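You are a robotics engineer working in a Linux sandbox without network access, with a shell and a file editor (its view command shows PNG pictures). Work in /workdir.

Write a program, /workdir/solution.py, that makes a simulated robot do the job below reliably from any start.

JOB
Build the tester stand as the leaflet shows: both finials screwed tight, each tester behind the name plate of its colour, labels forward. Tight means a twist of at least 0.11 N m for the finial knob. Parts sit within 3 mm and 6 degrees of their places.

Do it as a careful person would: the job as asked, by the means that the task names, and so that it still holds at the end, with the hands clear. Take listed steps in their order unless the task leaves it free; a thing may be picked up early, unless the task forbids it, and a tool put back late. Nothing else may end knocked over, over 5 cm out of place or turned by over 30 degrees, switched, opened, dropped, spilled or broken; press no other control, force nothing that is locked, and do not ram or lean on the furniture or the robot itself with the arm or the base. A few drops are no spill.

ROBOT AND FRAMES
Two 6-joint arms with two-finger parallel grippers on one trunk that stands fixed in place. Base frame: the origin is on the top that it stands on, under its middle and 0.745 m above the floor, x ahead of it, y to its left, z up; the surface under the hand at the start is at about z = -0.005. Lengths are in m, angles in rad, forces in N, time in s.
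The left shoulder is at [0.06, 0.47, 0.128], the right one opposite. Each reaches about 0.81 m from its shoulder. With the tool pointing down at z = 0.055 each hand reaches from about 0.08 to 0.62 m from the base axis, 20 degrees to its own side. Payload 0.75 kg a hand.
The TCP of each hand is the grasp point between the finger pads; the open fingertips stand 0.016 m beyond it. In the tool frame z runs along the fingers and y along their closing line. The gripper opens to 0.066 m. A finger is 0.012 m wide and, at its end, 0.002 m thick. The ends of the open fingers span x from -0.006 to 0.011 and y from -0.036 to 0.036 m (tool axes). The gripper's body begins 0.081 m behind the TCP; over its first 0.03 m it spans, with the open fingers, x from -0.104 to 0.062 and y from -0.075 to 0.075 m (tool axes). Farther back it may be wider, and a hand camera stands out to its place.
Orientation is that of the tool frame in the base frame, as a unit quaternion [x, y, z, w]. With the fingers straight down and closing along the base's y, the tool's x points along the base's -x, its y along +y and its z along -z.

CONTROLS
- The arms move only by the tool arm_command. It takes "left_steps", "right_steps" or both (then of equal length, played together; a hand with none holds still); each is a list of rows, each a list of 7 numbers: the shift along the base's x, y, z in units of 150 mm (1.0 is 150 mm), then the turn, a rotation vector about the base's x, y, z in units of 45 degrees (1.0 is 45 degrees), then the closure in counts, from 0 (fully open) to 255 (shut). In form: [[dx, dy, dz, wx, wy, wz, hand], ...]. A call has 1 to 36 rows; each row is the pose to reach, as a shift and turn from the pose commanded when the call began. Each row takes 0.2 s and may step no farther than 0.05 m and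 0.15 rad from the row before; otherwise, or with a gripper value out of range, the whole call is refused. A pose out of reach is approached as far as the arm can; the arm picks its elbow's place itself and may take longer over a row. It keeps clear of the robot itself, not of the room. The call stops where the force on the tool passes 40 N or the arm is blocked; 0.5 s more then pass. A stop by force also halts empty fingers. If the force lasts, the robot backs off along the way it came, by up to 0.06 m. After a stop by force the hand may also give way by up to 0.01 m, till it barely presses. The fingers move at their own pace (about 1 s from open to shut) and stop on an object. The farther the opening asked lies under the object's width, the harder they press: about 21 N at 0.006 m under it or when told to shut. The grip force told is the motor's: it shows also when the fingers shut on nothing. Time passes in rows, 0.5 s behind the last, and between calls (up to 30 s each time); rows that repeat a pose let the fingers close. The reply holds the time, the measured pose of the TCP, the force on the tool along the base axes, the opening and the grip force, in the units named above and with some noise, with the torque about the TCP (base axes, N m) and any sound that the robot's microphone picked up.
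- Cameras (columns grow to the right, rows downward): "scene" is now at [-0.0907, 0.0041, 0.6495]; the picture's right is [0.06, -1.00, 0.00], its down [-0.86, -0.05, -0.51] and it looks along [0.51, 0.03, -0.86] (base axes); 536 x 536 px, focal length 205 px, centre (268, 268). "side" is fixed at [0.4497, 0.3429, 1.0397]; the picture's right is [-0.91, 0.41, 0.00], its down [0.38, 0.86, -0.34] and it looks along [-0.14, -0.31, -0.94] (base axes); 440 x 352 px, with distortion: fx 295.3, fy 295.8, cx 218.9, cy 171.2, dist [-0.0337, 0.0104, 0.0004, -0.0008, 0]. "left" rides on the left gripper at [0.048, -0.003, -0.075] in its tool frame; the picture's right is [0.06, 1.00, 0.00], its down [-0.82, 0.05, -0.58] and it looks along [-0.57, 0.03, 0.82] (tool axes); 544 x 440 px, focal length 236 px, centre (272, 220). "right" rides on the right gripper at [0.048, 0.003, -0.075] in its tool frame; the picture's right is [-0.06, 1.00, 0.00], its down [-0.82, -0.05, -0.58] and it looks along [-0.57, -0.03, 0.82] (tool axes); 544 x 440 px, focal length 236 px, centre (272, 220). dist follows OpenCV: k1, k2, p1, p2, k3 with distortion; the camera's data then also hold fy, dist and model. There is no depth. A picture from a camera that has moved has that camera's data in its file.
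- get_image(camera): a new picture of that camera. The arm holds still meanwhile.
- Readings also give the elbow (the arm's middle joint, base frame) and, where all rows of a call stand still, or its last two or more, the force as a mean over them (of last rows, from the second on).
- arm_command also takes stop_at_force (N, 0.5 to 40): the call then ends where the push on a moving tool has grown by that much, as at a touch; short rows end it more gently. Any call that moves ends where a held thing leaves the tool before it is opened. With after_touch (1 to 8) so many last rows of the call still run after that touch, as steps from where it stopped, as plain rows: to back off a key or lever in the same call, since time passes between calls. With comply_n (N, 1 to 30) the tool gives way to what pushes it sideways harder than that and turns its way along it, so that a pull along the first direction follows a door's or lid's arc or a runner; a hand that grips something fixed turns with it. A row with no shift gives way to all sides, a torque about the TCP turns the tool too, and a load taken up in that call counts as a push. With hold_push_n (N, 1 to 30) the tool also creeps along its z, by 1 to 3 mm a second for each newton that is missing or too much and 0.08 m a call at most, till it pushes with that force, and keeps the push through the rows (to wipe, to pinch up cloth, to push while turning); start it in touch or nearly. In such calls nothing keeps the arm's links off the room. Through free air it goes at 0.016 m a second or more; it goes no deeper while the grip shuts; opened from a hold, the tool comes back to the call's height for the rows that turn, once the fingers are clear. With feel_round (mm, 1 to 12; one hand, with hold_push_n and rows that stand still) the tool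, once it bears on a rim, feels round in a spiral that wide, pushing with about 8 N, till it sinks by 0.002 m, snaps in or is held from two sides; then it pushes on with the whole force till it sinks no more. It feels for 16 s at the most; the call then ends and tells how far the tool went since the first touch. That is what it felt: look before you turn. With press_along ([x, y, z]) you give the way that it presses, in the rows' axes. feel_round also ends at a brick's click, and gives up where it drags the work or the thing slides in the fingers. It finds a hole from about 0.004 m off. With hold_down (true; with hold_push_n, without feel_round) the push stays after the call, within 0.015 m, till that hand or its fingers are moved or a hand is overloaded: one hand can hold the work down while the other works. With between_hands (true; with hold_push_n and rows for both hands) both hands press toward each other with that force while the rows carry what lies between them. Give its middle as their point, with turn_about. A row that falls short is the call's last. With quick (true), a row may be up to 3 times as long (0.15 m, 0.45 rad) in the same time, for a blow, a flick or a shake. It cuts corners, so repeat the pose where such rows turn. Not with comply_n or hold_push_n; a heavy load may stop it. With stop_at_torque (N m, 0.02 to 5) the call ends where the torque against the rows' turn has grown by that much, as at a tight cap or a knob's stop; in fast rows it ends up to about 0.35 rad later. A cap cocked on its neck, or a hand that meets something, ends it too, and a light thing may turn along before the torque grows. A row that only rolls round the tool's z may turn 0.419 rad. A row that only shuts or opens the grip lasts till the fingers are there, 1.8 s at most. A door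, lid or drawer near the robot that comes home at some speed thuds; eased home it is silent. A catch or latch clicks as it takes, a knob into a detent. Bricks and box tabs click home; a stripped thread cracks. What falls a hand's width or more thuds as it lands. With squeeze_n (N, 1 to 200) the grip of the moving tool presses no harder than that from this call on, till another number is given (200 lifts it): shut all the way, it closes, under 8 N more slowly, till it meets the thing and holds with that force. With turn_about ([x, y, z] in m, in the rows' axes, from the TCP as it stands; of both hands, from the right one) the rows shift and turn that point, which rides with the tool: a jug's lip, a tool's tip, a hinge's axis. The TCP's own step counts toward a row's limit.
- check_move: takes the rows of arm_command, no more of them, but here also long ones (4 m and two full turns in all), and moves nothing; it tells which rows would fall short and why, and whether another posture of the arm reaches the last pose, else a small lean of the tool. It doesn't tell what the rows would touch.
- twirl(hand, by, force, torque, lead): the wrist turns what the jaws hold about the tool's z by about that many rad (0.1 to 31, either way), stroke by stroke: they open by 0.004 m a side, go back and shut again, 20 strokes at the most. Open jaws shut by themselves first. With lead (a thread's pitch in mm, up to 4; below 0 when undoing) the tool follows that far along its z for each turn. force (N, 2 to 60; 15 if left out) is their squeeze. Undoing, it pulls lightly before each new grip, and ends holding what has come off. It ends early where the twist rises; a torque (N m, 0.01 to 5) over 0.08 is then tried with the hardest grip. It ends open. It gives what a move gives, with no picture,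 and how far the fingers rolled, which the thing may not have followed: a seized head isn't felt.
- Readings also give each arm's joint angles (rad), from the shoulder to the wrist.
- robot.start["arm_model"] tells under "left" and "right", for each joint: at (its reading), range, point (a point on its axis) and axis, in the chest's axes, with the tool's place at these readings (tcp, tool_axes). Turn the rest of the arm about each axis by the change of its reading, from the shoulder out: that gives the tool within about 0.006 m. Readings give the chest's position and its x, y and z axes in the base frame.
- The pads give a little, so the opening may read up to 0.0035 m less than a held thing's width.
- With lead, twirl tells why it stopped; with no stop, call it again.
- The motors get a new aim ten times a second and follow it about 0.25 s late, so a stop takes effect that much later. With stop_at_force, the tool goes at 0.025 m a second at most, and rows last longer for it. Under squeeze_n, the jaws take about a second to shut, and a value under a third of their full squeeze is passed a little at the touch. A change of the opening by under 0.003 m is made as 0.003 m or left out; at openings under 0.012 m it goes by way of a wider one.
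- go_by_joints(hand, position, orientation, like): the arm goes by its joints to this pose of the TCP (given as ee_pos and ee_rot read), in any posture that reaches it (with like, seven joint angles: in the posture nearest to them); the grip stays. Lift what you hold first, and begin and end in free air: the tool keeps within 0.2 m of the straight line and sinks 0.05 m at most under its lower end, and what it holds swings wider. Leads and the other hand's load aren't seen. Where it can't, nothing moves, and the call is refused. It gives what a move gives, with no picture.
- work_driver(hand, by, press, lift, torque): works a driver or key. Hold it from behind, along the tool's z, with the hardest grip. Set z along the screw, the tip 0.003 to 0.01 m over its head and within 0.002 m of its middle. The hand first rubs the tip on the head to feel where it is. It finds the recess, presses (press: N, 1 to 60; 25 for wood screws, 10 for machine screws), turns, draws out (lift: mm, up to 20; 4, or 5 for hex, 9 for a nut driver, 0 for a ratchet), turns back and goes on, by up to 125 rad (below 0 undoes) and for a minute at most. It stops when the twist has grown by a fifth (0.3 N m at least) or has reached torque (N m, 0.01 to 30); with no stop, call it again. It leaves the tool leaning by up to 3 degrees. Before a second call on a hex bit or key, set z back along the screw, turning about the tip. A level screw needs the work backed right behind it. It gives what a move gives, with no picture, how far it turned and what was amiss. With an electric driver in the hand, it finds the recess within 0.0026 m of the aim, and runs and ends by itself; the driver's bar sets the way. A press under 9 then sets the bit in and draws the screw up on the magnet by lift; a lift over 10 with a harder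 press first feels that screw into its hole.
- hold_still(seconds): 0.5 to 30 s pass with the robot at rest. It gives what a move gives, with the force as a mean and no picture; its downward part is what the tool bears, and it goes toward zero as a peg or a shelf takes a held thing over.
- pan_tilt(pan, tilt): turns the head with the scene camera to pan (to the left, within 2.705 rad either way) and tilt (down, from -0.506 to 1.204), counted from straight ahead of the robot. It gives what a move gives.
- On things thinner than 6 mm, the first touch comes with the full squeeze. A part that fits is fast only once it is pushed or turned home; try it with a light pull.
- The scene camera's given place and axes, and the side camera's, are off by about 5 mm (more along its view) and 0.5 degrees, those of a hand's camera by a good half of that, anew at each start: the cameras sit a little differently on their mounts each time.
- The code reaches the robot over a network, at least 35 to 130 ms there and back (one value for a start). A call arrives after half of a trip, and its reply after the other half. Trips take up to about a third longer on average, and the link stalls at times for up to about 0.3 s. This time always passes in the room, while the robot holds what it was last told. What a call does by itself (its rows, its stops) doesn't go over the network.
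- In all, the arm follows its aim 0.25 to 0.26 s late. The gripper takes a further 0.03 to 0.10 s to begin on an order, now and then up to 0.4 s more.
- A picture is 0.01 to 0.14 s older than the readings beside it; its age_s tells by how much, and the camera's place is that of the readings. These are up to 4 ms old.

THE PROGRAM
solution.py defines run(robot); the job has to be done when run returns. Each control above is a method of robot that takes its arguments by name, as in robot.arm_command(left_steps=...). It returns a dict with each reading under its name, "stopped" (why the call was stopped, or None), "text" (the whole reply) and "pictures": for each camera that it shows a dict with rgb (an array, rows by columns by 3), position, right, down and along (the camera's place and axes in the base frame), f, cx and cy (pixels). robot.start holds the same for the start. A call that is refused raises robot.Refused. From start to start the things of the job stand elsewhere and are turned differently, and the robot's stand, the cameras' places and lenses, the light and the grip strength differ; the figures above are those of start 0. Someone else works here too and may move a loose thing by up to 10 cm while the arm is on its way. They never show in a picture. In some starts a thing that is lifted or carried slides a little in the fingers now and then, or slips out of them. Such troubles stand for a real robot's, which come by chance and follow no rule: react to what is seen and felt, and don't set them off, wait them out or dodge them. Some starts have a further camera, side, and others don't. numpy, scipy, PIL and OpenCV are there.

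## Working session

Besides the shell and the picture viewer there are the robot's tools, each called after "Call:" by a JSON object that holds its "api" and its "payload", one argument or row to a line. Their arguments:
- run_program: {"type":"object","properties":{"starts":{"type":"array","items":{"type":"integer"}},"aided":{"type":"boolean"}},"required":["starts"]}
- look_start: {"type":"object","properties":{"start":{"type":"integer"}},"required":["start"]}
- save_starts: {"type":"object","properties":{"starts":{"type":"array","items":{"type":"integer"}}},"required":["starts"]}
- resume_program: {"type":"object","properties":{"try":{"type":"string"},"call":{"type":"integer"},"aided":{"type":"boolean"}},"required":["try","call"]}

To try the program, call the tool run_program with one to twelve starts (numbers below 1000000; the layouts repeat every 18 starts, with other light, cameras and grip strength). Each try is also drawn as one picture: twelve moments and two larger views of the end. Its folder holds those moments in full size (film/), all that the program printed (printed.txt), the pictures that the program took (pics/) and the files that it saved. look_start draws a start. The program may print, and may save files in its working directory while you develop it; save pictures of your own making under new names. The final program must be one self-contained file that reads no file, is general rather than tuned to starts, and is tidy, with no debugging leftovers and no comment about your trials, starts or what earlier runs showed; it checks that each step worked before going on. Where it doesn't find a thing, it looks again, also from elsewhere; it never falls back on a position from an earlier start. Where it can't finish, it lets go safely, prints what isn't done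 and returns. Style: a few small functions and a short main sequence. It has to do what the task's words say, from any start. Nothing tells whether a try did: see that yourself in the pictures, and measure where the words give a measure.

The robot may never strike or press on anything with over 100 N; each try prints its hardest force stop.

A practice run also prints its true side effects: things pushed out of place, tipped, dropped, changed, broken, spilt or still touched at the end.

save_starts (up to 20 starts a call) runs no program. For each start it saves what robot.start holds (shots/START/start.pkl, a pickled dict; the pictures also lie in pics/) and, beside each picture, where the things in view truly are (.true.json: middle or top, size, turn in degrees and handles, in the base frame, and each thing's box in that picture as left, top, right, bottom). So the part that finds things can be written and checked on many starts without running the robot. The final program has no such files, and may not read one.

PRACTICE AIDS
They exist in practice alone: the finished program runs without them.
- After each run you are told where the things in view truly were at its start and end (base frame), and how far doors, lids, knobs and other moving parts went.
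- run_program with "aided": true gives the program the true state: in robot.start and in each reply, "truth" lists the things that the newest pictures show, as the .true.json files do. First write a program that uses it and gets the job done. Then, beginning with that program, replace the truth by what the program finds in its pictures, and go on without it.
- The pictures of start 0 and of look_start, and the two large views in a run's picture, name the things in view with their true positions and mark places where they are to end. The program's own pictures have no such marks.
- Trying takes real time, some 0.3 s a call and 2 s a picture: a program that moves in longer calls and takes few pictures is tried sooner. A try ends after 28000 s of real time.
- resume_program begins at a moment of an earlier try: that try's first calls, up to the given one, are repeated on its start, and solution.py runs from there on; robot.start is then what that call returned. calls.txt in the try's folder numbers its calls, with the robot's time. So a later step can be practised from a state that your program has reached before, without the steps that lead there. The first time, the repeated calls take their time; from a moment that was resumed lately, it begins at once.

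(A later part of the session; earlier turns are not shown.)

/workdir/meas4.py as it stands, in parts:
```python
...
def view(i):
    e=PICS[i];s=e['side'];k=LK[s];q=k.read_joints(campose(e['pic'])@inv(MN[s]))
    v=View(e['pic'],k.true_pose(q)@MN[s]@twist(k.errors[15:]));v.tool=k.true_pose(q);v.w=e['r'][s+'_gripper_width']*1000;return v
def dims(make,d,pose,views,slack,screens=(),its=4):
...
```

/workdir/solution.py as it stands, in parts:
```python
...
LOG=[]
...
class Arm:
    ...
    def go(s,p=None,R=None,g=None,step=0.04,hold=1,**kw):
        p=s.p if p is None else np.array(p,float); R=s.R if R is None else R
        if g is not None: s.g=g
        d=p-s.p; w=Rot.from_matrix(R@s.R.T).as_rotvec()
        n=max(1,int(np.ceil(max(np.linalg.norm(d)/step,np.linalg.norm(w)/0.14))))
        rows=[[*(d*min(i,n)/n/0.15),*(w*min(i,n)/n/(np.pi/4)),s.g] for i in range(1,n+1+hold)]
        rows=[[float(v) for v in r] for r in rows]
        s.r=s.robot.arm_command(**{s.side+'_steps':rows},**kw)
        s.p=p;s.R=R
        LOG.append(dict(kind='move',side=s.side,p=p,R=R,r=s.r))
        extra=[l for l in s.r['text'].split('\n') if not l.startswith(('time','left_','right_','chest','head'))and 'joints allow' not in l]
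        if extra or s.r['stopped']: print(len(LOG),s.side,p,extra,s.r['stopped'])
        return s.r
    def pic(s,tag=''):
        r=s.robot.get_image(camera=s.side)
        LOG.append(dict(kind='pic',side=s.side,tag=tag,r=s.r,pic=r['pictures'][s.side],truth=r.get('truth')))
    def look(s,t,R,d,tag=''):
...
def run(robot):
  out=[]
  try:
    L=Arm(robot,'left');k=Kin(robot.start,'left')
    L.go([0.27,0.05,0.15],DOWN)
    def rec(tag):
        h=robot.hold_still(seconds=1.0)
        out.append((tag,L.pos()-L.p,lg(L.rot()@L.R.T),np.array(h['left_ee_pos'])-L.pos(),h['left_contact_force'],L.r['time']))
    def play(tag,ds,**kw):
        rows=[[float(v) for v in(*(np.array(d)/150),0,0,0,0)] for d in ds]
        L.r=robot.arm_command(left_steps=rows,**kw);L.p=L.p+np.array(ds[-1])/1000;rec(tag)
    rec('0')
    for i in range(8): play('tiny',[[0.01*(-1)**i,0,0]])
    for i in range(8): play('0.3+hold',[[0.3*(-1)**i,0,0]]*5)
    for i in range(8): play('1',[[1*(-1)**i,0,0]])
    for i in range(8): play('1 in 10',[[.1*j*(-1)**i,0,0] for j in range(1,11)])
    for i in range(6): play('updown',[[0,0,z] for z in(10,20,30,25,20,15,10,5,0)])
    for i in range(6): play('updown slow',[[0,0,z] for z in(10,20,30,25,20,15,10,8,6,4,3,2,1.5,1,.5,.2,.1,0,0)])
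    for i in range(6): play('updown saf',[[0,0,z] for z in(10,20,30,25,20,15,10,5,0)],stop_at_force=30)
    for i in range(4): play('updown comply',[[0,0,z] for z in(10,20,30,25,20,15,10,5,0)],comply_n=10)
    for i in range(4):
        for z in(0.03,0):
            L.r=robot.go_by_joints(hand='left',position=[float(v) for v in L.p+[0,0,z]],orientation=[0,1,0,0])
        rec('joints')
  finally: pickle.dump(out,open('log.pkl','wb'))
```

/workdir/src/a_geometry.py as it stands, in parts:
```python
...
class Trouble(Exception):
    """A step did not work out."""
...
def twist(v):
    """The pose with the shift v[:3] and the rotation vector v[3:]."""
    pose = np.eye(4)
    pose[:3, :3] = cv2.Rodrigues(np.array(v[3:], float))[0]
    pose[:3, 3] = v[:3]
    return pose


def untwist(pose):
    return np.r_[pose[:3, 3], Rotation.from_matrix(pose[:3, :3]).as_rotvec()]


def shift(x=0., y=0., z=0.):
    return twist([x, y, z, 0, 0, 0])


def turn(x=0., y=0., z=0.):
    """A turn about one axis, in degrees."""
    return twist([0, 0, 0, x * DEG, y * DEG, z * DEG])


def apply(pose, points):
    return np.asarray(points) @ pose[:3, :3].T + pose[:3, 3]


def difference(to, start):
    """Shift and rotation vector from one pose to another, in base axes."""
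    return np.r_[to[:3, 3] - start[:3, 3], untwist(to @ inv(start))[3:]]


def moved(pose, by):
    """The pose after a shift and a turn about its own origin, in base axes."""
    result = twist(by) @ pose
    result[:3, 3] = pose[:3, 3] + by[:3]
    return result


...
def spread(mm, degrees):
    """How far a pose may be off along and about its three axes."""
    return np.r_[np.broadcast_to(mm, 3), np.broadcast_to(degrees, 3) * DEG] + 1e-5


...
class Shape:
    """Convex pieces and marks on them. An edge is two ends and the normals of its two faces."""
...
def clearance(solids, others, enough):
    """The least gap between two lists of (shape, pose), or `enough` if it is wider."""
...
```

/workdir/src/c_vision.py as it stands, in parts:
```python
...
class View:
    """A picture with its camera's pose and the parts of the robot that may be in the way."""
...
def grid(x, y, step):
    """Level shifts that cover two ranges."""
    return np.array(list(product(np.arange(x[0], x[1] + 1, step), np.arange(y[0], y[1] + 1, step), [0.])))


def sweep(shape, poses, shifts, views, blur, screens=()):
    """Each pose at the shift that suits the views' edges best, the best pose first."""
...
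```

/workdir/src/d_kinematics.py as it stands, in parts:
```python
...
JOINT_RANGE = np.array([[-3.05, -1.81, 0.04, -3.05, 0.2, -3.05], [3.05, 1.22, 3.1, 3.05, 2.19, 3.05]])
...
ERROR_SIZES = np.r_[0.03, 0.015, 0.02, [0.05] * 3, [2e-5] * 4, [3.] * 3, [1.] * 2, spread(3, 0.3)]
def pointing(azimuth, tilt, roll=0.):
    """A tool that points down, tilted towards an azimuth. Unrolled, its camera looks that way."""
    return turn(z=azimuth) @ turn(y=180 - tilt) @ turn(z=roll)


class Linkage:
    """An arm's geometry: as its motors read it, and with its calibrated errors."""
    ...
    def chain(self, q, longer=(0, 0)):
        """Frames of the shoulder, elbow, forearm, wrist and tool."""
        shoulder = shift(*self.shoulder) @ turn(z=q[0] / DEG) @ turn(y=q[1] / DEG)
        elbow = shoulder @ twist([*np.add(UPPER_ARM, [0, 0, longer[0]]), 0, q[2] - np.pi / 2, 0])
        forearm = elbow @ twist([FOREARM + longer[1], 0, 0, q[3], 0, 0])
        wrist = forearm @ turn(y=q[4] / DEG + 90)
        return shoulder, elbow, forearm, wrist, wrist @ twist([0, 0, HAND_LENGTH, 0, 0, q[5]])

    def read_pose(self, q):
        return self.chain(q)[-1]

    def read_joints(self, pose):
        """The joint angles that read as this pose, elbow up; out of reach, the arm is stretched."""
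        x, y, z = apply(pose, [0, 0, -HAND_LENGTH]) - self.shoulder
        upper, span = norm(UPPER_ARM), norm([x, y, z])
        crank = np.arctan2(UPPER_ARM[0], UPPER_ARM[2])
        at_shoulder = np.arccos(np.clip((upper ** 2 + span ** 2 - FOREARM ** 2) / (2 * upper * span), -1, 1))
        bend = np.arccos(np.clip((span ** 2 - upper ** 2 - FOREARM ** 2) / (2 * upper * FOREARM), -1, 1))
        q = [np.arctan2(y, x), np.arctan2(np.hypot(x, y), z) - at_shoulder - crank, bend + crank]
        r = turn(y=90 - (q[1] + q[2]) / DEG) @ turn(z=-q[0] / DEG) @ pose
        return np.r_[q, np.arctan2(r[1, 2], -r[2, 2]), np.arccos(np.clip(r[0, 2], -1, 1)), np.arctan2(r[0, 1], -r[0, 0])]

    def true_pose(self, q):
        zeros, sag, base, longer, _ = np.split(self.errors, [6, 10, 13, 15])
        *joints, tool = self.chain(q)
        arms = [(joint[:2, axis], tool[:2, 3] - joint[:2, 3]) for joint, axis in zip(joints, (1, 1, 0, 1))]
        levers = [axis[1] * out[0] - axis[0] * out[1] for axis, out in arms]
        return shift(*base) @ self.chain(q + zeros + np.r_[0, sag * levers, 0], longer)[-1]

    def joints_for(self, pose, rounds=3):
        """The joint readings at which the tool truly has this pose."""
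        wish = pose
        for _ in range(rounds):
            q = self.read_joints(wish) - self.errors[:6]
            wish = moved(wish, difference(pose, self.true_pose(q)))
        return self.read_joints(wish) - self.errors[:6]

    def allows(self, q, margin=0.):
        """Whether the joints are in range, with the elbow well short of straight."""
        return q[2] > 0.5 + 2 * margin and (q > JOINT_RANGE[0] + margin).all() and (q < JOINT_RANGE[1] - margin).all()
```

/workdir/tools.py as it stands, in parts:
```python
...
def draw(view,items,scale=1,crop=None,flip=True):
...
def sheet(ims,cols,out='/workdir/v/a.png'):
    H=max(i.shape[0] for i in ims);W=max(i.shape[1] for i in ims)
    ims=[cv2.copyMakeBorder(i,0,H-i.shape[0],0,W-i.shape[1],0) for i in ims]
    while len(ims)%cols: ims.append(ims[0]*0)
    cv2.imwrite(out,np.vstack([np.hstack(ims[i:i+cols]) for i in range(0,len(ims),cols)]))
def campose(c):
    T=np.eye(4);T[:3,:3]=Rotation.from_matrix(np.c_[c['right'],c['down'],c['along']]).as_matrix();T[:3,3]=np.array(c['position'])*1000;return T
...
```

```bash
cd /workdir && df -h . | tail -1 && cat > src/e_arm.py <<'E'


# ---------------------------------------------------------------- an arm

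OPEN = 66.
TRAVEL_GAP = 25.
FRICTION_LEAD = np.array([5, 11, 9, 1.5, 2, 3]) * 1e-3  # how far each joint trails its aim, rad
CLEAR_SIGHT = np.array([-0.33, 0, 0.94])  # the camera's ray that passes the fingertips, tool axes


def camera_pose(picture):
    axes = Rotation.from_matrix(np.c_[picture["right"], picture["down"], picture["along"]])
    return twist(np.r_[np.multiply(picture["position"], 1000), axes.as_rotvec()])


def hand_solids(tool, width):
    return [(FINGER, tool @ np.diag([1, side, 1, 1]) @ shift(y=width / 2)) for side in (1, -1)] + [(PALM, tool)]


class Arm:
    """Moves an arm by its true poses, making up for the give and friction of its joints."""

    def __init__(self, cell, side, sign):
        self.cell, self.side, self.sign = cell, side, sign
        self.links = Linkage((60, 470 * sign, 128))
        self.home = self.links.read_joints(shift(250, 440 * sign, 300) @ pointing(0, 15))
        self.mount = inv(self.reading) @ camera_pose(cell.readings["pictures"][side])
        self.aim, self.bias, self.lead = self.q, np.zeros(6), np.zeros(6)
        self.opening, self.load, self.grip = OPEN, None, None

    @property
    def reading(self):
        place, quaternion = (self.cell.readings[self.side + name] for name in ("_ee_pos", "_ee_rot"))
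        return twist(np.r_[np.multiply(place, 1000), Rotation.from_quat(quaternion).as_rotvec()])

    @property
    def q(self):
        return self.links.read_joints(self.reading)

    @property
    def pose(self):
        return self.links.true_pose(self.q)

    @property
    def width(self):
        return 1000 * self.cell.readings[self.side + "_gripper_width"]

    @property
    def other(self):
        return self.cell.arms[self.sign > 0]

    def camera(self, q):
        return self.links.true_pose(q) @ self.mount @ twist(self.links.errors[-6:])

    def bearing(self, point):
        x, y, _ = point - self.links.shoulder
        return np.arctan2(y, x) / DEG

    def solids(self, q, width=None):
        """The hand, what it holds and the forearm."""
        tool = self.links.true_pose(q)
        held = [(self.load.shape, tool @ self.grip)] if self.load else []
        forearm = self.links.chain(q + self.links.errors[:6])[2]
        return hand_solids(tool, self.width if width is None else width) + held + [(LINK, forearm)]

    def between(self, a, b, step):
        """Joint angles from a to b, at most `step` apart for the tool."""
        move = difference(self.links.read_pose(b), self.links.read_pose(a))
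        count = int(np.ceil(max(norm(move[:3]) / step, norm(move[3:]) / 0.14, abs(b - a).max() / 0.2)))
        stops = np.linspace(a, b, count + 1)
        return [b] if count < 2 else [q for pair in zip(stops, stops[1:]) for q in self.between(*pair, step)]

    def follow(self, path, step=40, rest=2, **options):
        """Goes through a list of joint angles, then stands still for `rest` rows."""
        aims, last = [self.aim], self.q
        for q in path:
            self.lead = np.clip(self.lead + FRICTION_LEAD * (q - last) / 1e-3, -FRICTION_LEAD, FRICTION_LEAD)
            aims += self.between(aims[-1], q + self.bias + self.lead, step)
            last = q
        aims = aims[1:] + aims[-1:] * rest
        for chunk in np.array_split(aims, 1 + (len(aims) - 1) // 36):
            start = self.links.read_pose(self.aim)
            moves = [difference(self.links.read_pose(q), start) / np.repeat([150, 45 * DEG], 3) for q in chunk]
            rows = [move.tolist() + [round(255 * (1 - self.opening / OPEN))] for move in moves]
            reply = self.cell.call("arm_command", **{self.side + "_steps": rows}, **options)
            self.aim = chunk[-1]
            if reply["stopped"] or "out of reach" in reply["text"]:
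                self.rebase()
                raise Trouble(f"the {self.side} arm was stopped ({reply['stopped']})")

    def rebase(self):
        self.aim, self.bias, self.lead = self.q, np.zeros(6), np.zeros(6)

    def slide(self, pose, step=15, **options):
        """Moves the tool in a straight line."""
        start = self.pose
        move = difference(pose, start)
        shares = np.linspace(0, 1, 2 + int(norm(move[:3]) / step))[1:]
        self.follow([self.links.joints_for(moved(start, move * share)) for share in shares], **options)

    def settle(self, pose, within=0.5, point=(0, 0, 0)):
        """Corrects the aim in free air till a point of the tool is where this pose puts it."""
        goal = self.links.joints_for(pose)
        for _ in range(8):
            self.bias = self.aim - self.q - self.lead
            miss = (apply(self.pose, point) - apply(pose, point)) * [1, 1, 0.4]
            if norm(miss) < within and norm(difference(pose, self.pose)[3:]) < within * DEG:
                break
            self.follow([goal])

    def route(self, goal):
        """A way to these joint angles that keeps clear of everything."""
        start, others = self.q, self.cell.obstacles(self)
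        ends = [(q, self.cell.gap(self.solids(q), others, TRAVEL_GAP) - 2) for q in (start, goal)]

        def is_clear(q):
            needed = min(TRAVEL_GAP, *[gap + 60 * norm((q - end)[:3]) for end, gap in ends])
            return self.cell.gap(self.solids(q), others, needed) >= needed

        def raised(q, by):
            q = self.links.read_joints(shift(*by) @ self.links.read_pose(q))
            return np.clip(q, np.maximum(JOINT_RANGE[0] + 0.1, [-9, -9, 0.55, -9, -9, -9]), JOINT_RANGE[1] - 0.1)

        for attempt in range(150):
            lifts = [0, 0, 40 * (attempt % 7)] + RNG.normal(size=(2, 3)) * 6 * (attempt // 7)
            stops = [start] + [raised(q, lift) for q, lift in zip((start, goal), lifts) if attempt] + [goal]
            path = [q for pair in zip(stops, stops[1:]) for q in self.between(*pair, 20)]
            if all(map(is_clear, RNG.permutation(path))):
                return stops[1:]
        raise Trouble(f"no free way for the {self.side} arm")

    def travel(self, goal):
        stops = [self.q] + self.route(goal)
        path = stops[:1] + [q for pair in zip(stops, stops[1:]) for q in self.between(*pair, 35)]
        self.follow(path[1:-1] + [goal + (path[-2] - goal) * share for share in (0.4, 0.1, 0)], step=48)
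        self.bias = self.aim - self.q - self.lead

    def park(self):
        if abs(self.q - self.home).max() > 0.1:
            self.travel(self.home)

    def photograph(self):
        picture = self.cell.robot.get_image(camera=self.side)["pictures"][self.side]
        q = self.links.read_joints(camera_pose(picture) @ inv(self.mount))
        fingers = hand_solids(self.links.true_pose(q), self.width)[:2]
        view = View(picture, self.camera(q), fingers + self.other.solids(self.other.q))
        view.arm, view.q = self, q
        return view

    def look_at(self, target, distance, swing=0., tilt=0., roll=0.):
        """A picture of a point from the nearest free stand to the one given."""
        others = self.cell.obstacles(self)
        for attempt in range(400):
            far, side, lean, twirl = [distance, swing, tilt, roll] + RNG.normal(size=4) * [5, 3, 1.5, 3] * attempt ** 0.5
            tool = pointing(self.bearing(target) + side, lean, twirl)
            q = self.links.joints_for(shift(*target - apply(tool, self.mount[:3, 3] + far * CLEAR_SIGHT)) @ tool)
            if self.links.allows(q, 0.1) and self.cell.gap(self.solids(q), others, TRAVEL_GAP) >= TRAVEL_GAP:
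                self.travel(q)
                return self.photograph()
        raise Trouble(f"the {self.side} camera cannot get a view")
E
cat > src/f_cell.py <<'E'


# ---------------------------------------------------------------- the workplace

class Thing:
    def __init__(self, name, shape, pose=None):
        self.name, self.shape, self.pose = name, shape, pose


class Cell:
    """The robot and what it knows of the things before it."""

    def __init__(self, robot):
        self.robot, self.readings = robot, robot.start
        self.arms = [Arm(self, "left", 1), Arm(self, "right", -1)]
        self.plinth = Thing("plinth", PLINTH)
        self.things = [self.plinth]
        self.scenery = [(POLE, np.eye(4))]
        self.table = 0.

    def call(self, control, **arguments):
        self.readings = getattr(self.robot, control)(**arguments)
        return self.readings

    def solids(self, *but):
        held = [arm.load for arm in self.arms]
        return self.scenery + [(t.shape, t.pose) for t in self.things if t.pose is not None and t not in (*but, *held)]

    def obstacles(self, arm, *but):
        return self.solids(*but) + arm.other.solids(arm.other.q)

    def gap(self, solids, others, enough):
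        lowest = min((shape.points @ pose[2, :3]).min() + pose[2, 3] for shape, pose in solids)
        return clearance(solids, others, min(enough, lowest - self.table))

    def overview(self, pan=0.):
        self.call("pan_tilt", pan=pan, tilt=1.0)
        picture = self.robot.get_image(camera="scene")["pictures"]["scene"]
        return View(picture, camera_pose(picture), [solid for arm in self.arms for solid in arm.solids(arm.q)])


def find_plinth(cell):
    for pan in (0., 0.3, -0.3):
        view = cell.overview(pan)
        guesses = [shift(300, 0, -5) @ turn(z=angle) for angle in range(0, 360, 5)]
        guesses = sweep(PLINTH, guesses, grid((-150, 150), (-200, 200), 6), [view], 0.7)[:8]
        fit = max((Fit(PLINTH, guess, [view], spread([4, 4, 6], [0, 0, 2])) for guess in guesses), key=lambda f: f.quality)
        if fit.quality > 0.5:
            cell.plinth.pose = fit.pose
            return view
    raise Trouble("the plinth is not to be seen")


def calibrate(cell, sightings):
    """Solves for the arms' errors and the plinth's pose from (view, plinth in camera, weights)."""
    start = cell.plinth.pose

    def misfit(unknown):
        for arm, share in zip(cell.arms, unknown[4:].reshape(2, -1)):
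            arm.links.errors = share * ERROR_SIZES
        cell.plinth.pose = start @ shift(*unknown[:3] * 30) @ turn(z=unknown[3] * 3)
        return np.concatenate([unknown] + [weights @ untwist(inv(view.arm.camera(view.q) @ seen) @ cell.plinth.pose)
                                           for view, seen, weights in sightings])

    known = np.concatenate([np.zeros(4)] + [arm.links.errors / ERROR_SIZES for arm in cell.arms])
    return misfit(least_squares(misfit, known, method="lm", max_nfev=200).x)[len(known):].reshape(-1, 6)


def sight_plinth(cell, view, slack):
    fit = Fit(PLINTH, cell.plinth.pose, [view], slack, frame=view.pose)
    if fit.quality < 0.45 or fit.count < 120:
        return []
    doubt = 9 * inv(fit.information + 1e-6 * np.eye(6)) + np.diag(spread(0.3, 0.06) ** 2)
    return [(view, inv(view.pose) @ fit.pose, np.linalg.cholesky(inv(doubt)).T)]


UNEXPLORED = Shape([box((120, 620), (-560, 420), (0, 200)), box((530, 800), 900, (0, 280))])
CALIBRATION_STANDS = [(360, 0, 10, 0), (350, 50, 15, 0), (360, -50, 20, 30), (400, 0, 30, -80), (340, 0, 15, 110), (420, 10, 40, 10)]
SURVEY_STANDS = {
    "left": [((300, 260, 0), 350, 30, 0), ((300, 260, 0), 370, -30, 10), ((340, 260, 0), 400, 50, 25), ((450, 200, 0), 370, 20, 10)],
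    "right": [((230, -250, 0), 350, 20, 0), ((420, -230, 0), 360, -20, 0), ((480, -380, 0), 370, 0, 5),
              ((330, -330, 0), 370, 60, 15), ((300, -450, 0), 370, -80, 10), ((330, -300, 0), 400, -40, 22)]}


def survey(cell):
    cell.scenery.append((UNEXPLORED, np.eye(4)))
    for arm in cell.arms:
        arm.follow([arm.q - [0, 0.15, 0, 0, 0, 0]], rest=0)
    for arm in cell.arms:
        arm.park()
    overview = find_plinth(cell)
    sightings, views = [], []
    for arm in cell.arms:
        for stand in CALIBRATION_STANDS:
            views.append(arm.look_at(apply(cell.plinth.pose, PLINTH.middle), *stand))
            sightings += sight_plinth(cell, views[-1], spread(8, 3.5))
            calibrate(cell, sightings)
        for target, *stand in SURVEY_STANDS[arm.side]:
            views.append(arm.look_at(np.array(target), *stand))
            sightings += sight_plinth(cell, views[-1], spread(3, 0.7))
        arm.park()
    print(calibrate(cell, sightings).std(1).round(1))
    return views
E
cat > src/z_main.py <<'E'


def run(robot):
    cell = Cell(robot)
    survey(cell)
    L, R = cell.arms
    R.look_at(np.array([560., 0, 100]), 260, -45, 40, 0)
    if abs(robot.start["left_ee_pos"][1] - 0.4679) < 0.01:
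        R.park()
        for roll in (0, 90, -45, -90):
            L.travel(L.links.joints_for(shift(330, 130, 250) @ pointing(-40, 0, roll)))
            R.look_at(np.array([330., 130, 330]), 260, 15, 75, 0)
E
cat > dev.py <<'E'


# ================= practice-only logging
import pickle as _pk, time as _tm, traceback as _tb, sys as _sys
np.set_printoptions(precision=2, suppress=True, linewidth=170)
_L = dict(calls=[], views=[], fits=[], notes=[]); _T0 = _tm.process_time(); _W0 = _tm.time()
_logf = open('log.txt', 'w')
def log(*a):
    print(f"[{len(_L['calls'])}]", *a, file=_logf, flush=True)
def _name(sh):
    for k, v in globals().items():
        if v is sh: return k
    for k, v in MATS.items():
        if v is sh: return f"MATS['{k}']"
def _sol(l): return [(_name(s), p) for s, p in l if _name(s)]
class _Robot:
    def __init__(s, r): s._r = r; s.start = r.start; s.Refused = r.Refused
    def __getattr__(s, n):
        def f(**k):
            r = getattr(s._r, n)(**k)
            who = [fr.name for fr in _tb.extract_stack()[:-1] if fr.name not in ('call', 'run', '<module>', 'f', 'g')][-5:]
            _L['calls'].append(dict(name=n, args=k, who=who, r={a: b for a, b in r.items() if a != 'pictures'},
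                aims=[(a.aim, a.bias, a.lead) for a in _L['cell'].arms] if 'cell' in _L else None))
            extra = [l for l in r['text'].split('\n') if l and not l.startswith(('time', 'left_', 'right_', 'chest', 'head')) and 'joints allow' not in l]
            if n != 'get_image' and (extra or r.get('stopped')): log('REPLY', n, r.get('stopped'), extra)
            return r
        return f
_vi = View.__init__
def _v(s, picture, pose, screens=()):
    _vi(s, picture, pose, screens); s.n = len(_L['calls'])
    _L['views'].append(dict(n=s.n, pic={k: v for k, v in picture.items() if k != 'rgb'}, pose=pose, screens=_sol(screens)))
View.__init__ = _v
_fi = Fit.__init__
def _f(s, shape, guess, views, slack, screens=(), frame=None):
    _fi(s, shape, guess, views, slack, screens, frame)
    who = _sys._getframe(1).f_code.co_name
    _L['fits'].append(dict(n=len(_L['calls']), who=who, shape=_name(shape), guess=guess, views=[(v.n, v.pose) for v in views], slack=slack, screens=_sol(screens), frame=frame, pose=s.pose, quality=s.quality, count=s.count))
    if not who.startswith('<'): log('fit', len(_L['fits']) - 1, who, _name(shape), 'q %.2f n %d' % (s.quality, s.count), 'moved', difference(s.pose, guess) / spread(1, 1))
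Fit.__init__ = _f
_ci = Cell.__init__
def _c(s, robot): _ci(s, robot); _L['cell'] = s
Cell.__init__ = _c
_ti = Trouble.__init__
def _t(s, *a): _ti(s, *a); log('TROUBLE', *a, [fr.name for fr in _tb.extract_stack()[:-1]][-5:])
Trouble.__init__ = _t
_run = run
def run(robot):
    try: _run(_Robot(robot))
    except BaseException: log(_tb.format_exc()); raise
    finally:
        c = _L.pop('cell'); _L['errors'] = [a.links.errors for a in c.arms]; _L['mounts'] = [a.mount for a in c.arms]
        _L['things'] = [(t.name, _name(t.shape), t.pose) for t in c.things]; _L['scenery'] = _sol(c.scenery)
        _L['start'] = {a: b for a, b in robot.start.items() if a != 'pictures'}
        _L['start']['pictures'] = {n: {k: v for k, v in p.items() if k != 'rgb'} for n, p in robot.start['pictures'].items()}
        log('END cpu %.0f wall %.0f sim %.0f pics %d' % (_tm.process_time() - _T0, _tm.time() - _W0, c.readings['time'], len(_L['views'])))
        _pk.dump(_L, open('log.pkl', 'wb'))
E
cat > build.sh <<'E'
#!/bin/bash
# build.sh        -> practice build (with logging);  build.sh final -> clean build (drops lines ending in "# LOG")
cd /workdir
if [ "$1" = final ]; then cat src/*.py | grep -v '# LOG$' > solution.py; else cat src/*.py $1 dev.py > solution.py; fi
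python3 -m py_compile solution.py
E
chmod +x build.sh; sed -i '$ d' src/d_kinematics.py; tail -3 src/d_kinematics.py; ./build.sh
```

```text
/dev/vda        252G  1.5G   80G   2% /
    def allows(self, q, margin=0.):
        """Whether the joints are in range, with the elbow well short of straight."""
        return q[2] > 0.5 + 2 * margin and (q > JOINT_RANGE[0] + margin).all() and (q < JOINT_RANGE[1] - margin).all()
```

Call:
{"api": "run_program", "payload": {
  "starts": [1],
  "aided": true
}}

```text
start 1: the program ran to its end; ended at 169 s after 70 calls; force stops 0; side effects: none; picture: runs/007_start1/film.png
truly, at the start (base frame, m): display plinth middle [0.344, -0.106, 0.007], turned -88.0 degrees; riser middle [0.372, 0.178, 0.023], turned -92.0 degrees; display post middle [0.427, -0.319, 0.094], turned -95.0 degrees; display post middle [0.414, -0.468, 0.094], turned -95.0 degrees; header card middle [0.444, 0.175, 0.031], turned -92.0 degrees; name plate middle [0.295, 0.108, 0.009], turned -92.0 degrees; tester middle [0.294, -0.414, 0.049], turned 174.0 degrees; name plate middle [0.231, 0.143, 0.009], turned -92.0 degrees; tester middle [0.34, -0.297, 0.049], turned 92.0 degrees; name plate middle [0.3, 0.252, 0.009], turned -92.0 degrees; tester middle [0.339, -0.461, 0.049], turned -85.0 degrees; name plate middle [0.234, 0.223, 0.009], turned -92.0 degrees; tester middle [0.346, -0.386, 0.049], turned -125.0 degrees; name plate middle [0.297, 0.18, 0.009], turned -92.0 degrees; tester middle [0.283, -0.323, 0.049], turned -38.0 degrees; blotter cup middle [0.416, -0.414, 0.052], turned 144.0 degrees
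truly, at the end (base frame, m): display plinth middle [0.344, -0.106, 0.007], turned -88.0 degrees; riser middle [0.372, 0.178, 0.023], turned -92.0 degrees; display post middle [0.427, -0.319, 0.094], turned -95.0 degrees; display post middle [0.414, -0.468, 0.094], turned -95.0 degrees; header card middle [0.444, 0.175, 0.031], turned -92.0 degrees; name plate middle [0.295, 0.108, 0.009], turned -92.0 degrees; tester middle [0.294, -0.414, 0.049], turned 174.0 degrees; name plate middle [0.231, 0.143, 0.009], turned -92.0 degrees; tester middle [0.34, -0.297, 0.049], turned 92.0 degrees; name plate middle [0.3, 0.252, 0.009], turned -92.0 degrees; tester middle [0.339, -0.461, 0.049], turned -85.0 degrees; name plate middle [0.234, 0.223, 0.009], turned -92.0 degrees; tester middle [0.346, -0.386, 0.049], turned -125.0 degrees; name plate middle [0.297, 0.18, 0.009], turned -92.0 degrees; tester middle [0.283, -0.323, 0.049], turned -38.0 degrees; blotter cup middle [0.416, -0.414, 0.052], turned 144.0 degrees
[1.5 0.4 0.3 0.5 0.4 0.6 0.2 0.3 0.4 0.9 0.3 1.5 0.5 1.3 0.8 0.8 0.7 0.7 0.6 1.2]
```

```bash
cd /workdir; cat $(ls -d runs/*|tail -1)/log.txt
```

```text
[8] fit 8 sight_plinth PLINTH q 0.83 n 449 moved [ -2.81 -15.96   1.92  -1.38  -1.08  -2.8 ]
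[10] fit 9 sight_plinth PLINTH q 0.79 n 474 moved [ 3.41  1.32 -1.08  0.22  0.21  0.01]
[12] fit 10 sight_plinth PLINTH q 0.77 n 476 moved [-2.03  0.28  1.89 -0.11  0.62  0.28]
[14] fit 11 sight_plinth PLINTH q 0.81 n 500 moved [ 2.62  1.43  1.93 -0.36 -0.35 -0.04]
[16] fit 12 sight_plinth PLINTH q 0.76 n 481 moved [-0.54 -0.17  1.65  0.07  0.08  0.06]
[18] fit 13 sight_plinth PLINTH q 0.79 n 496 moved [ 1.77 -0.33 -0.21  0.03 -0.03 -0.08]
[20] fit 14 sight_plinth PLINTH q 0.72 n 108 moved [-2.39 -2.01  0.24 -0.21  0.02 -0.17]
[22] fit 15 sight_plinth PLINTH q 0.64 n 277 moved [-2.97  0.74  2.03 -0.05  0.3  -0.03]
[24] fit 16 sight_plinth PLINTH q 0.71 n 204 moved [-1.83 -1.88 -0.6  -0.26  0.14  0.06]
[26] fit 17 sight_plinth PLINTH q 0.72 n 259 moved [-1.65  2.44  0.32  0.08  0.32  0.11]
[29] fit 18 sight_plinth PLINTH q 0.85 n 460 moved [-6.75 -0.14  3.42  1.35  3.05 -3.34]
[31] fit 19 sight_plinth PLINTH q 0.82 n 480 moved [-3.84  3.53  2.95  0.04  0.8  -0.01]
[34] fit 20 sight_plinth PLINTH q 0.80 n 492 moved [ 3.61 -3.62 -0.32 -0.65  0.06  0.02]
[37] fit 21 sight_plinth PLINTH q 0.79 n 483 moved [0.63 0.9  2.55 0.31 0.06 0.01]
[40] fit 22 sight_plinth PLINTH q 0.84 n 483 moved [ 0.83 -1.76 -0.05 -0.09 -0.66 -0.01]
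[42] fit 23 sight_plinth PLINTH q 0.80 n 500 moved [ 2.27  0.72 -0.72  0.39 -0.17  0.3 ]
[44] fit 24 sight_plinth PLINTH q 0.78 n 402 moved [ 0.61  0.76 -1.12 -0.1   0.03  0.05]
[46] fit 25 sight_plinth PLINTH q 0.84 n 454 moved [ 1.5  -0.52 -0.07  0.11  0.08 -0.07]
[48] fit 26 sight_plinth PLINTH q 0.76 n 253 moved [ 2.26 -1.04  0.01  0.17  0.21 -0.17]
[50] fit 27 sight_plinth PLINTH q 0.64 n 323 moved [ 0.19 -2.5   0.83 -0.03  0.09  0.07]
[52] fit 28 sight_plinth PLINTH q 0.00 n 0 moved [-0. -0.  0. -0. -0. -0.]
[54] fit 29 sight_plinth PLINTH q 0.77 n 432 moved [ 1.47 -0.07  0.11 -0.02  0.12  0.12]
[70] END cpu 12 wall 116 sim 169 pics 28
```

```bash
cd /workdir && cat >> tools.py <<'E'

import json,os
class Run:
    def __init__(s,n=None):
        s.dir=sorted(glob.glob('/workdir/runs/*'))[-1] if n is None else glob.glob('/workdir/runs/%03d_*'%int(n))[0]
        s.__dict__.update(pickle.load(open(s.dir+'/log.pkl','rb')));s.k=int(s.dir.split('start')[1]);s.cache={}
        s.links=[Linkage((60,y,128)) for y in(470,-470)]
        for l,e in zip(s.links,s.errors): l.errors=e
    def view(s,n,cal=False):
        e=[v for v in s.views if v['n']==n][0];f=glob.glob(s.dir+'/pics/%03d_*.png'%n)[0]
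        v=View(dict(e['pic'],rgb=cv2.imread(f)[:,:,::-1]),e['pose'],[(eval(a),p) for a,p in e['screens']]);v.n=n;v.side=f.split('_')[-1][:-4]
        if v.side!='scene':
            i=v.side=='right';k=s.links[i];v.q=k.read_joints(campose(e['pic'])@inv(s.mounts[i]));v.tool=k.true_pose(v.q)
            if cal:
                p=v.tool@s.mounts[i]@twist(k.errors[-6:]);v.screens=[(a,p@inv(v.pose)@b) for a,b in v.screens];v.pose=p
        return v
    def truth(s,n=None):
        return s.calls[n-1]['r']['truth'] if n else json.load(open(glob.glob(f'/workdir/shots/{s.k%18}/pics/*scene.true.json')[0]))['things']
    def showfit(s,i,scale=1,crop=None,nv=3):
        f=s.fits[i];out=[]
        for n,p in f['views'][:nv]:
            v=s.view(n);v.screens=[(a,p@inv(v.pose)@b) for a,b in v.screens];v.pose=p
            out.append(label(draw(v,[(eval(f['shape']),f['pose'],[(eval(a),b) for a,b in f['screens']])],scale,crop,v.side!='scene'),f"fit{i} pic{n} q{f['quality']:.2f}"))
        return out
    def pic(s,n,scale=1):
        f=glob.glob(s.dir+'/pics/%03d_*.png'%n)[0];im=cv2.imread(f)
        if 'scene' not in f and 'side' not in f: im=im[::-1,::-1]
        return label(cv2.resize(im,None,fx=scale,fy=scale,interpolation=cv2.INTER_AREA if scale<1 else cv2.INTER_CUBIC),f.split('/')[-1][:-4])
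def label(im,t):
    im=np.ascontiguousarray(im);cv2.putText(im,str(t),(4,14),0,.45,(0,255,255),1);return im
E
python3 - <<'E'
from tools import *
r=Run();print([v['n'] for v in r.views])
sheet([r.pic(v['n'],.5) for v in r.views[:24]],6)
ims=[]
for e in r.views[-4:]:
    v=r.view(e['n']);sol=v.screens[2:];v.screens=v.screens[:2];v.rgb=(v.rgb/255)**.6*255;ims.append(draw(v,sol,1.5))
sheet(ims,2,'v/b.png')
E
```

```text
[6, 8, 10, 12, 14, 16, 18, 20, 22, 24, 26, 29, 31, 34, 37, 40, 42, 44, 46, 48, 50, 52, 54, 57, 61, 64, 67, 70]Traceback (most recent call last):
  File "<stdin>", line 3, in <module>
  File "/workdir/tools.py", line 54, in pic
    f=glob.glob(s.dir+'/pics/%03d_*.png'%n)[0];im=cv2.imread(f)
      ~~~~~~~~~~~~~~~~~~~~~~~~~~~~~~~~~~~~~^^^
IndexError: list index out of range
```

View /workdir/v/a.png

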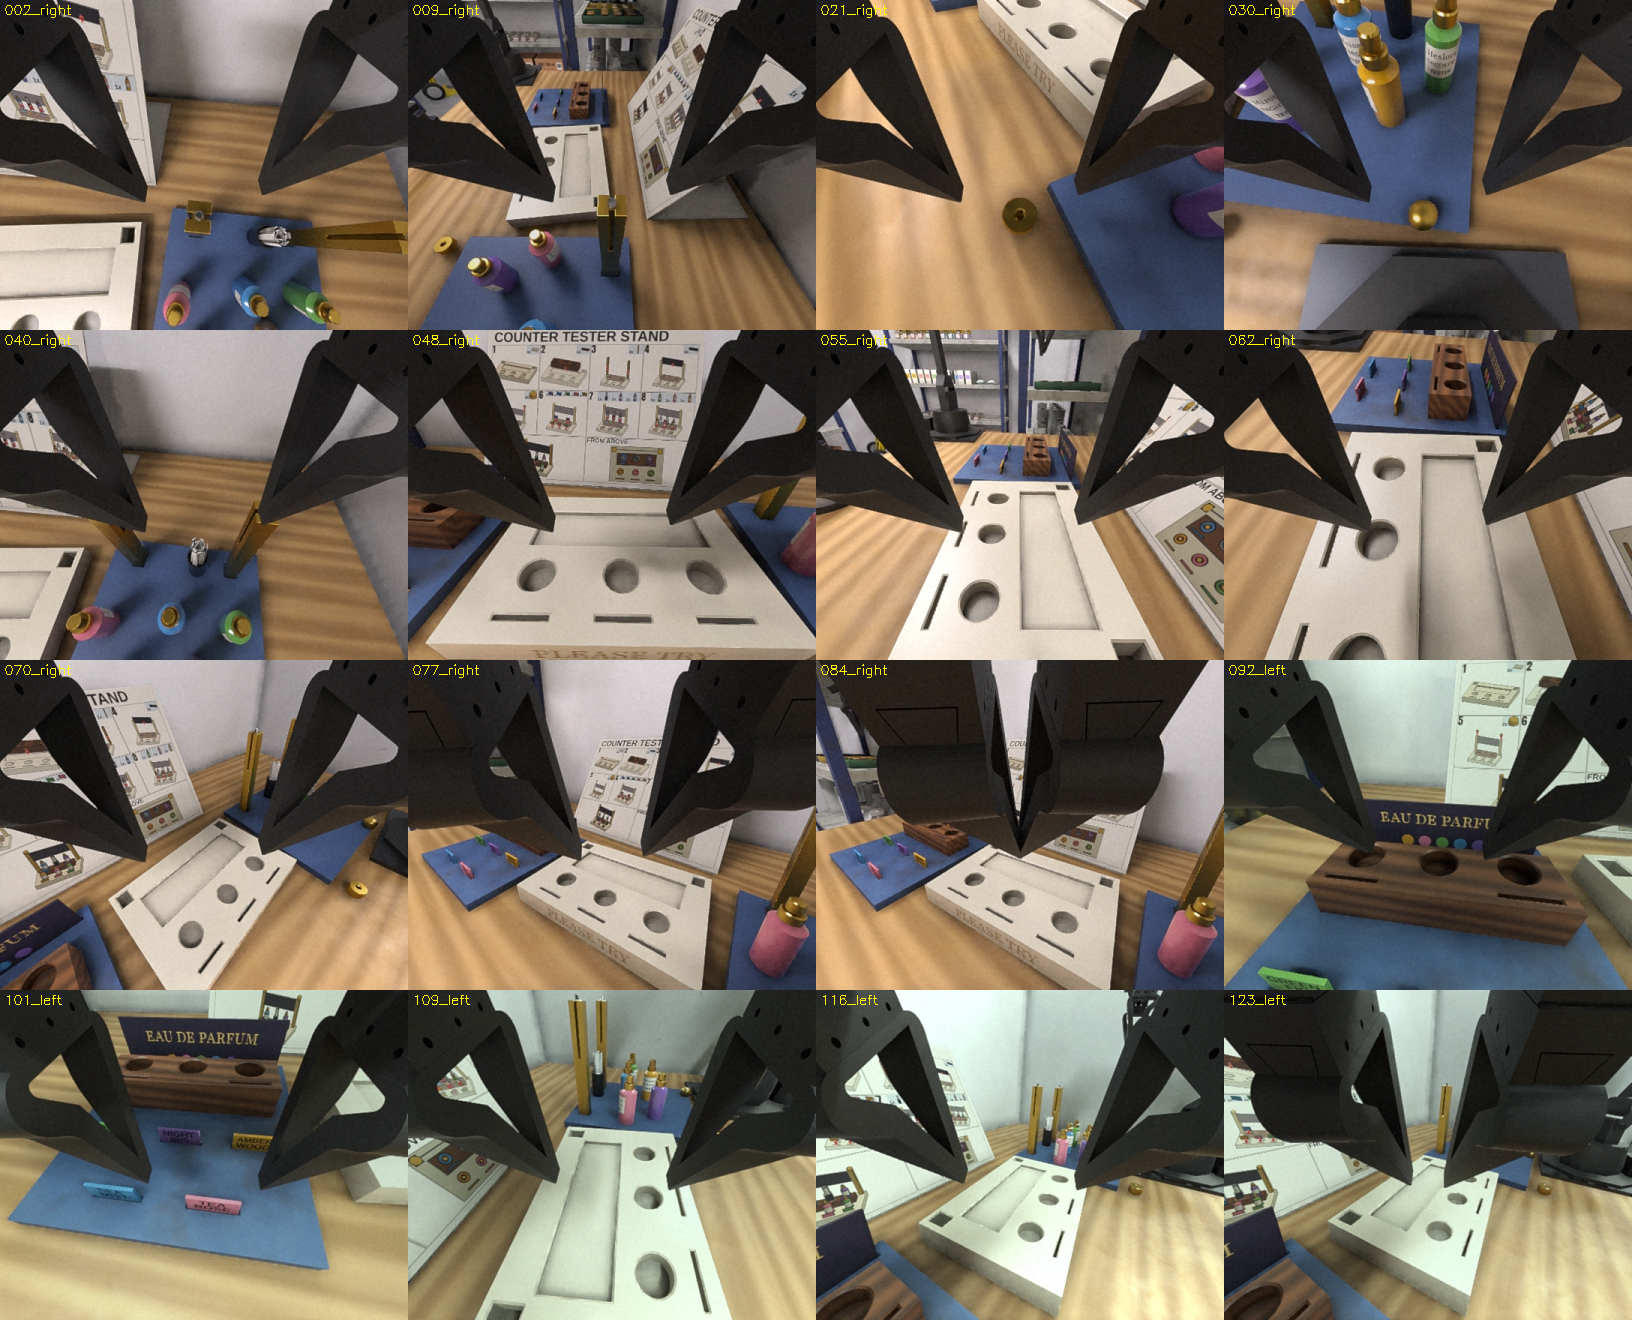

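View /workdir/v/b.png

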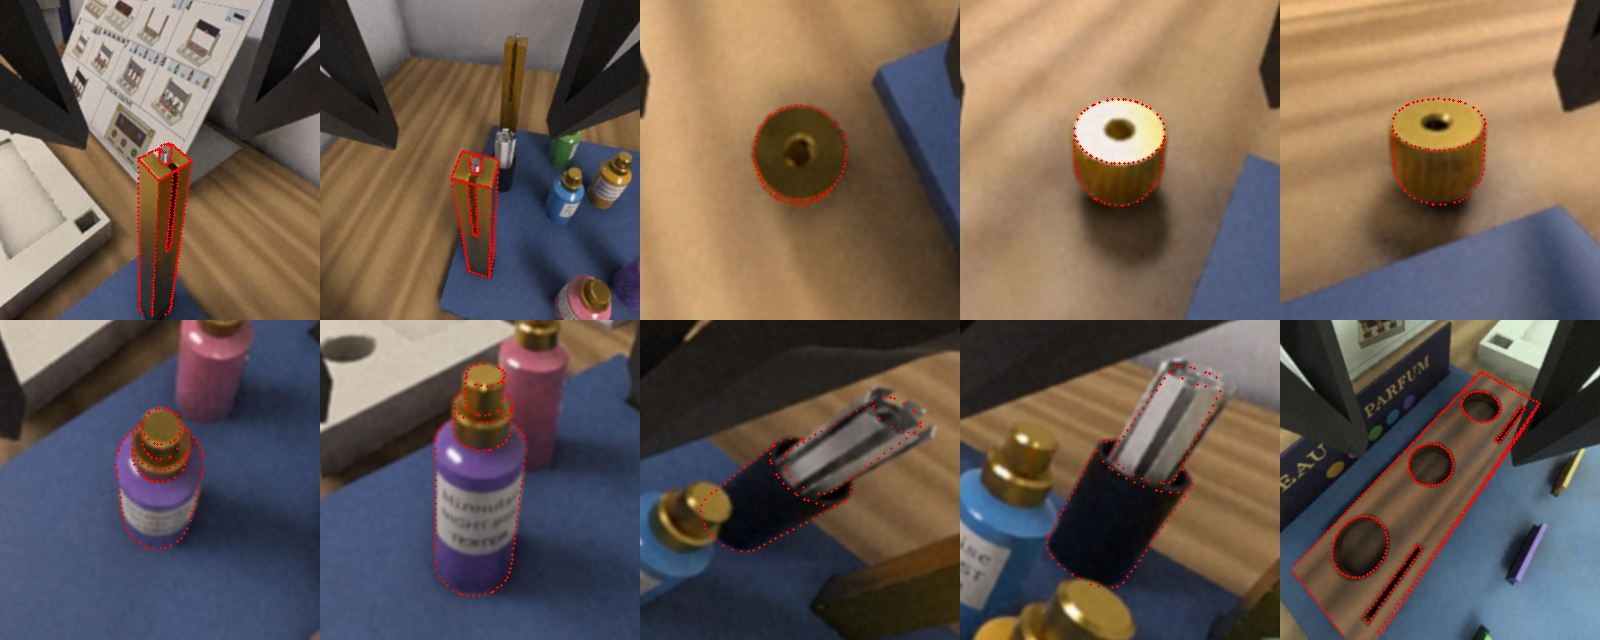

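```bash
cd /workdir && ls runs/007_start1/pics/*.png | xargs -n1 basename | tr '\n' ' '; head -12 runs/007_start1/calls.txt | cut -c1-150
```

```text
000_left.png 000_right.png 000_scene.png 000_side.png 007_scene.png 010_left.png 012_left.png 015_left.png 017_left.png 020_left.png 022_left.png 025_left.png 027_left.png 030_left.png 032_left.png 036_right.png 039_right.png 043_right.png 048_right.png 053_right.png 056_right.png 058_right.png 061_right.png 063_right.png 066_right.png 069_right.png 071_right.png 075_right.png 081_right.png 084_right.png 088_right.png 091_right.png 1 1.1 s arm_command
2 2.1 s arm_command
3 4.4 s arm_command
4 6.4 s arm_command
5 7.7 s pan_tilt
6 7.8 s get_image
7 16.6 s arm_command
8 16.8 s get_image
9 19.1 s arm_command
10 19.2 s get_image
11 22.6 s arm_command
12 22.7 s get_image
```

```bash
cd /workdir && python3 - <<'E'
s=open('tools.py').read()
s=s.replace("glob.glob(s.dir+'/pics/%03d_*.png'%n)[0]","s.files[n]")
s=s.replace("s.cache={}\n","s.cache={}\n        fs=sorted((int(os.path.basename(f).split('_')[0]),f) for f in glob.glob(s.dir+'/pics/*.png'));ns=[i+1 for i,c in enumerate(s.calls) if c['name']=='get_image']\n        s.files=dict(zip(ns[::-1],[f for _,f in fs][::-1]))\n")
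open('tools.py','w').write(s)
E
python3 - <<'E'
from tools import *
r=Run()
sheet([r.pic(v['n'],.5) for v in r.views[:24]],6)
ims=[]
for e in r.views[-4:]:
    v=r.view(e['n']);sol=v.screens[2:];v.screens=v.screens[:2];v.rgb=(v.rgb/255)**.6*255;ims.append(draw(v,sol,1.5))
sheet(ims,2,'v/b.png')
E
```

```text
(no output)
```

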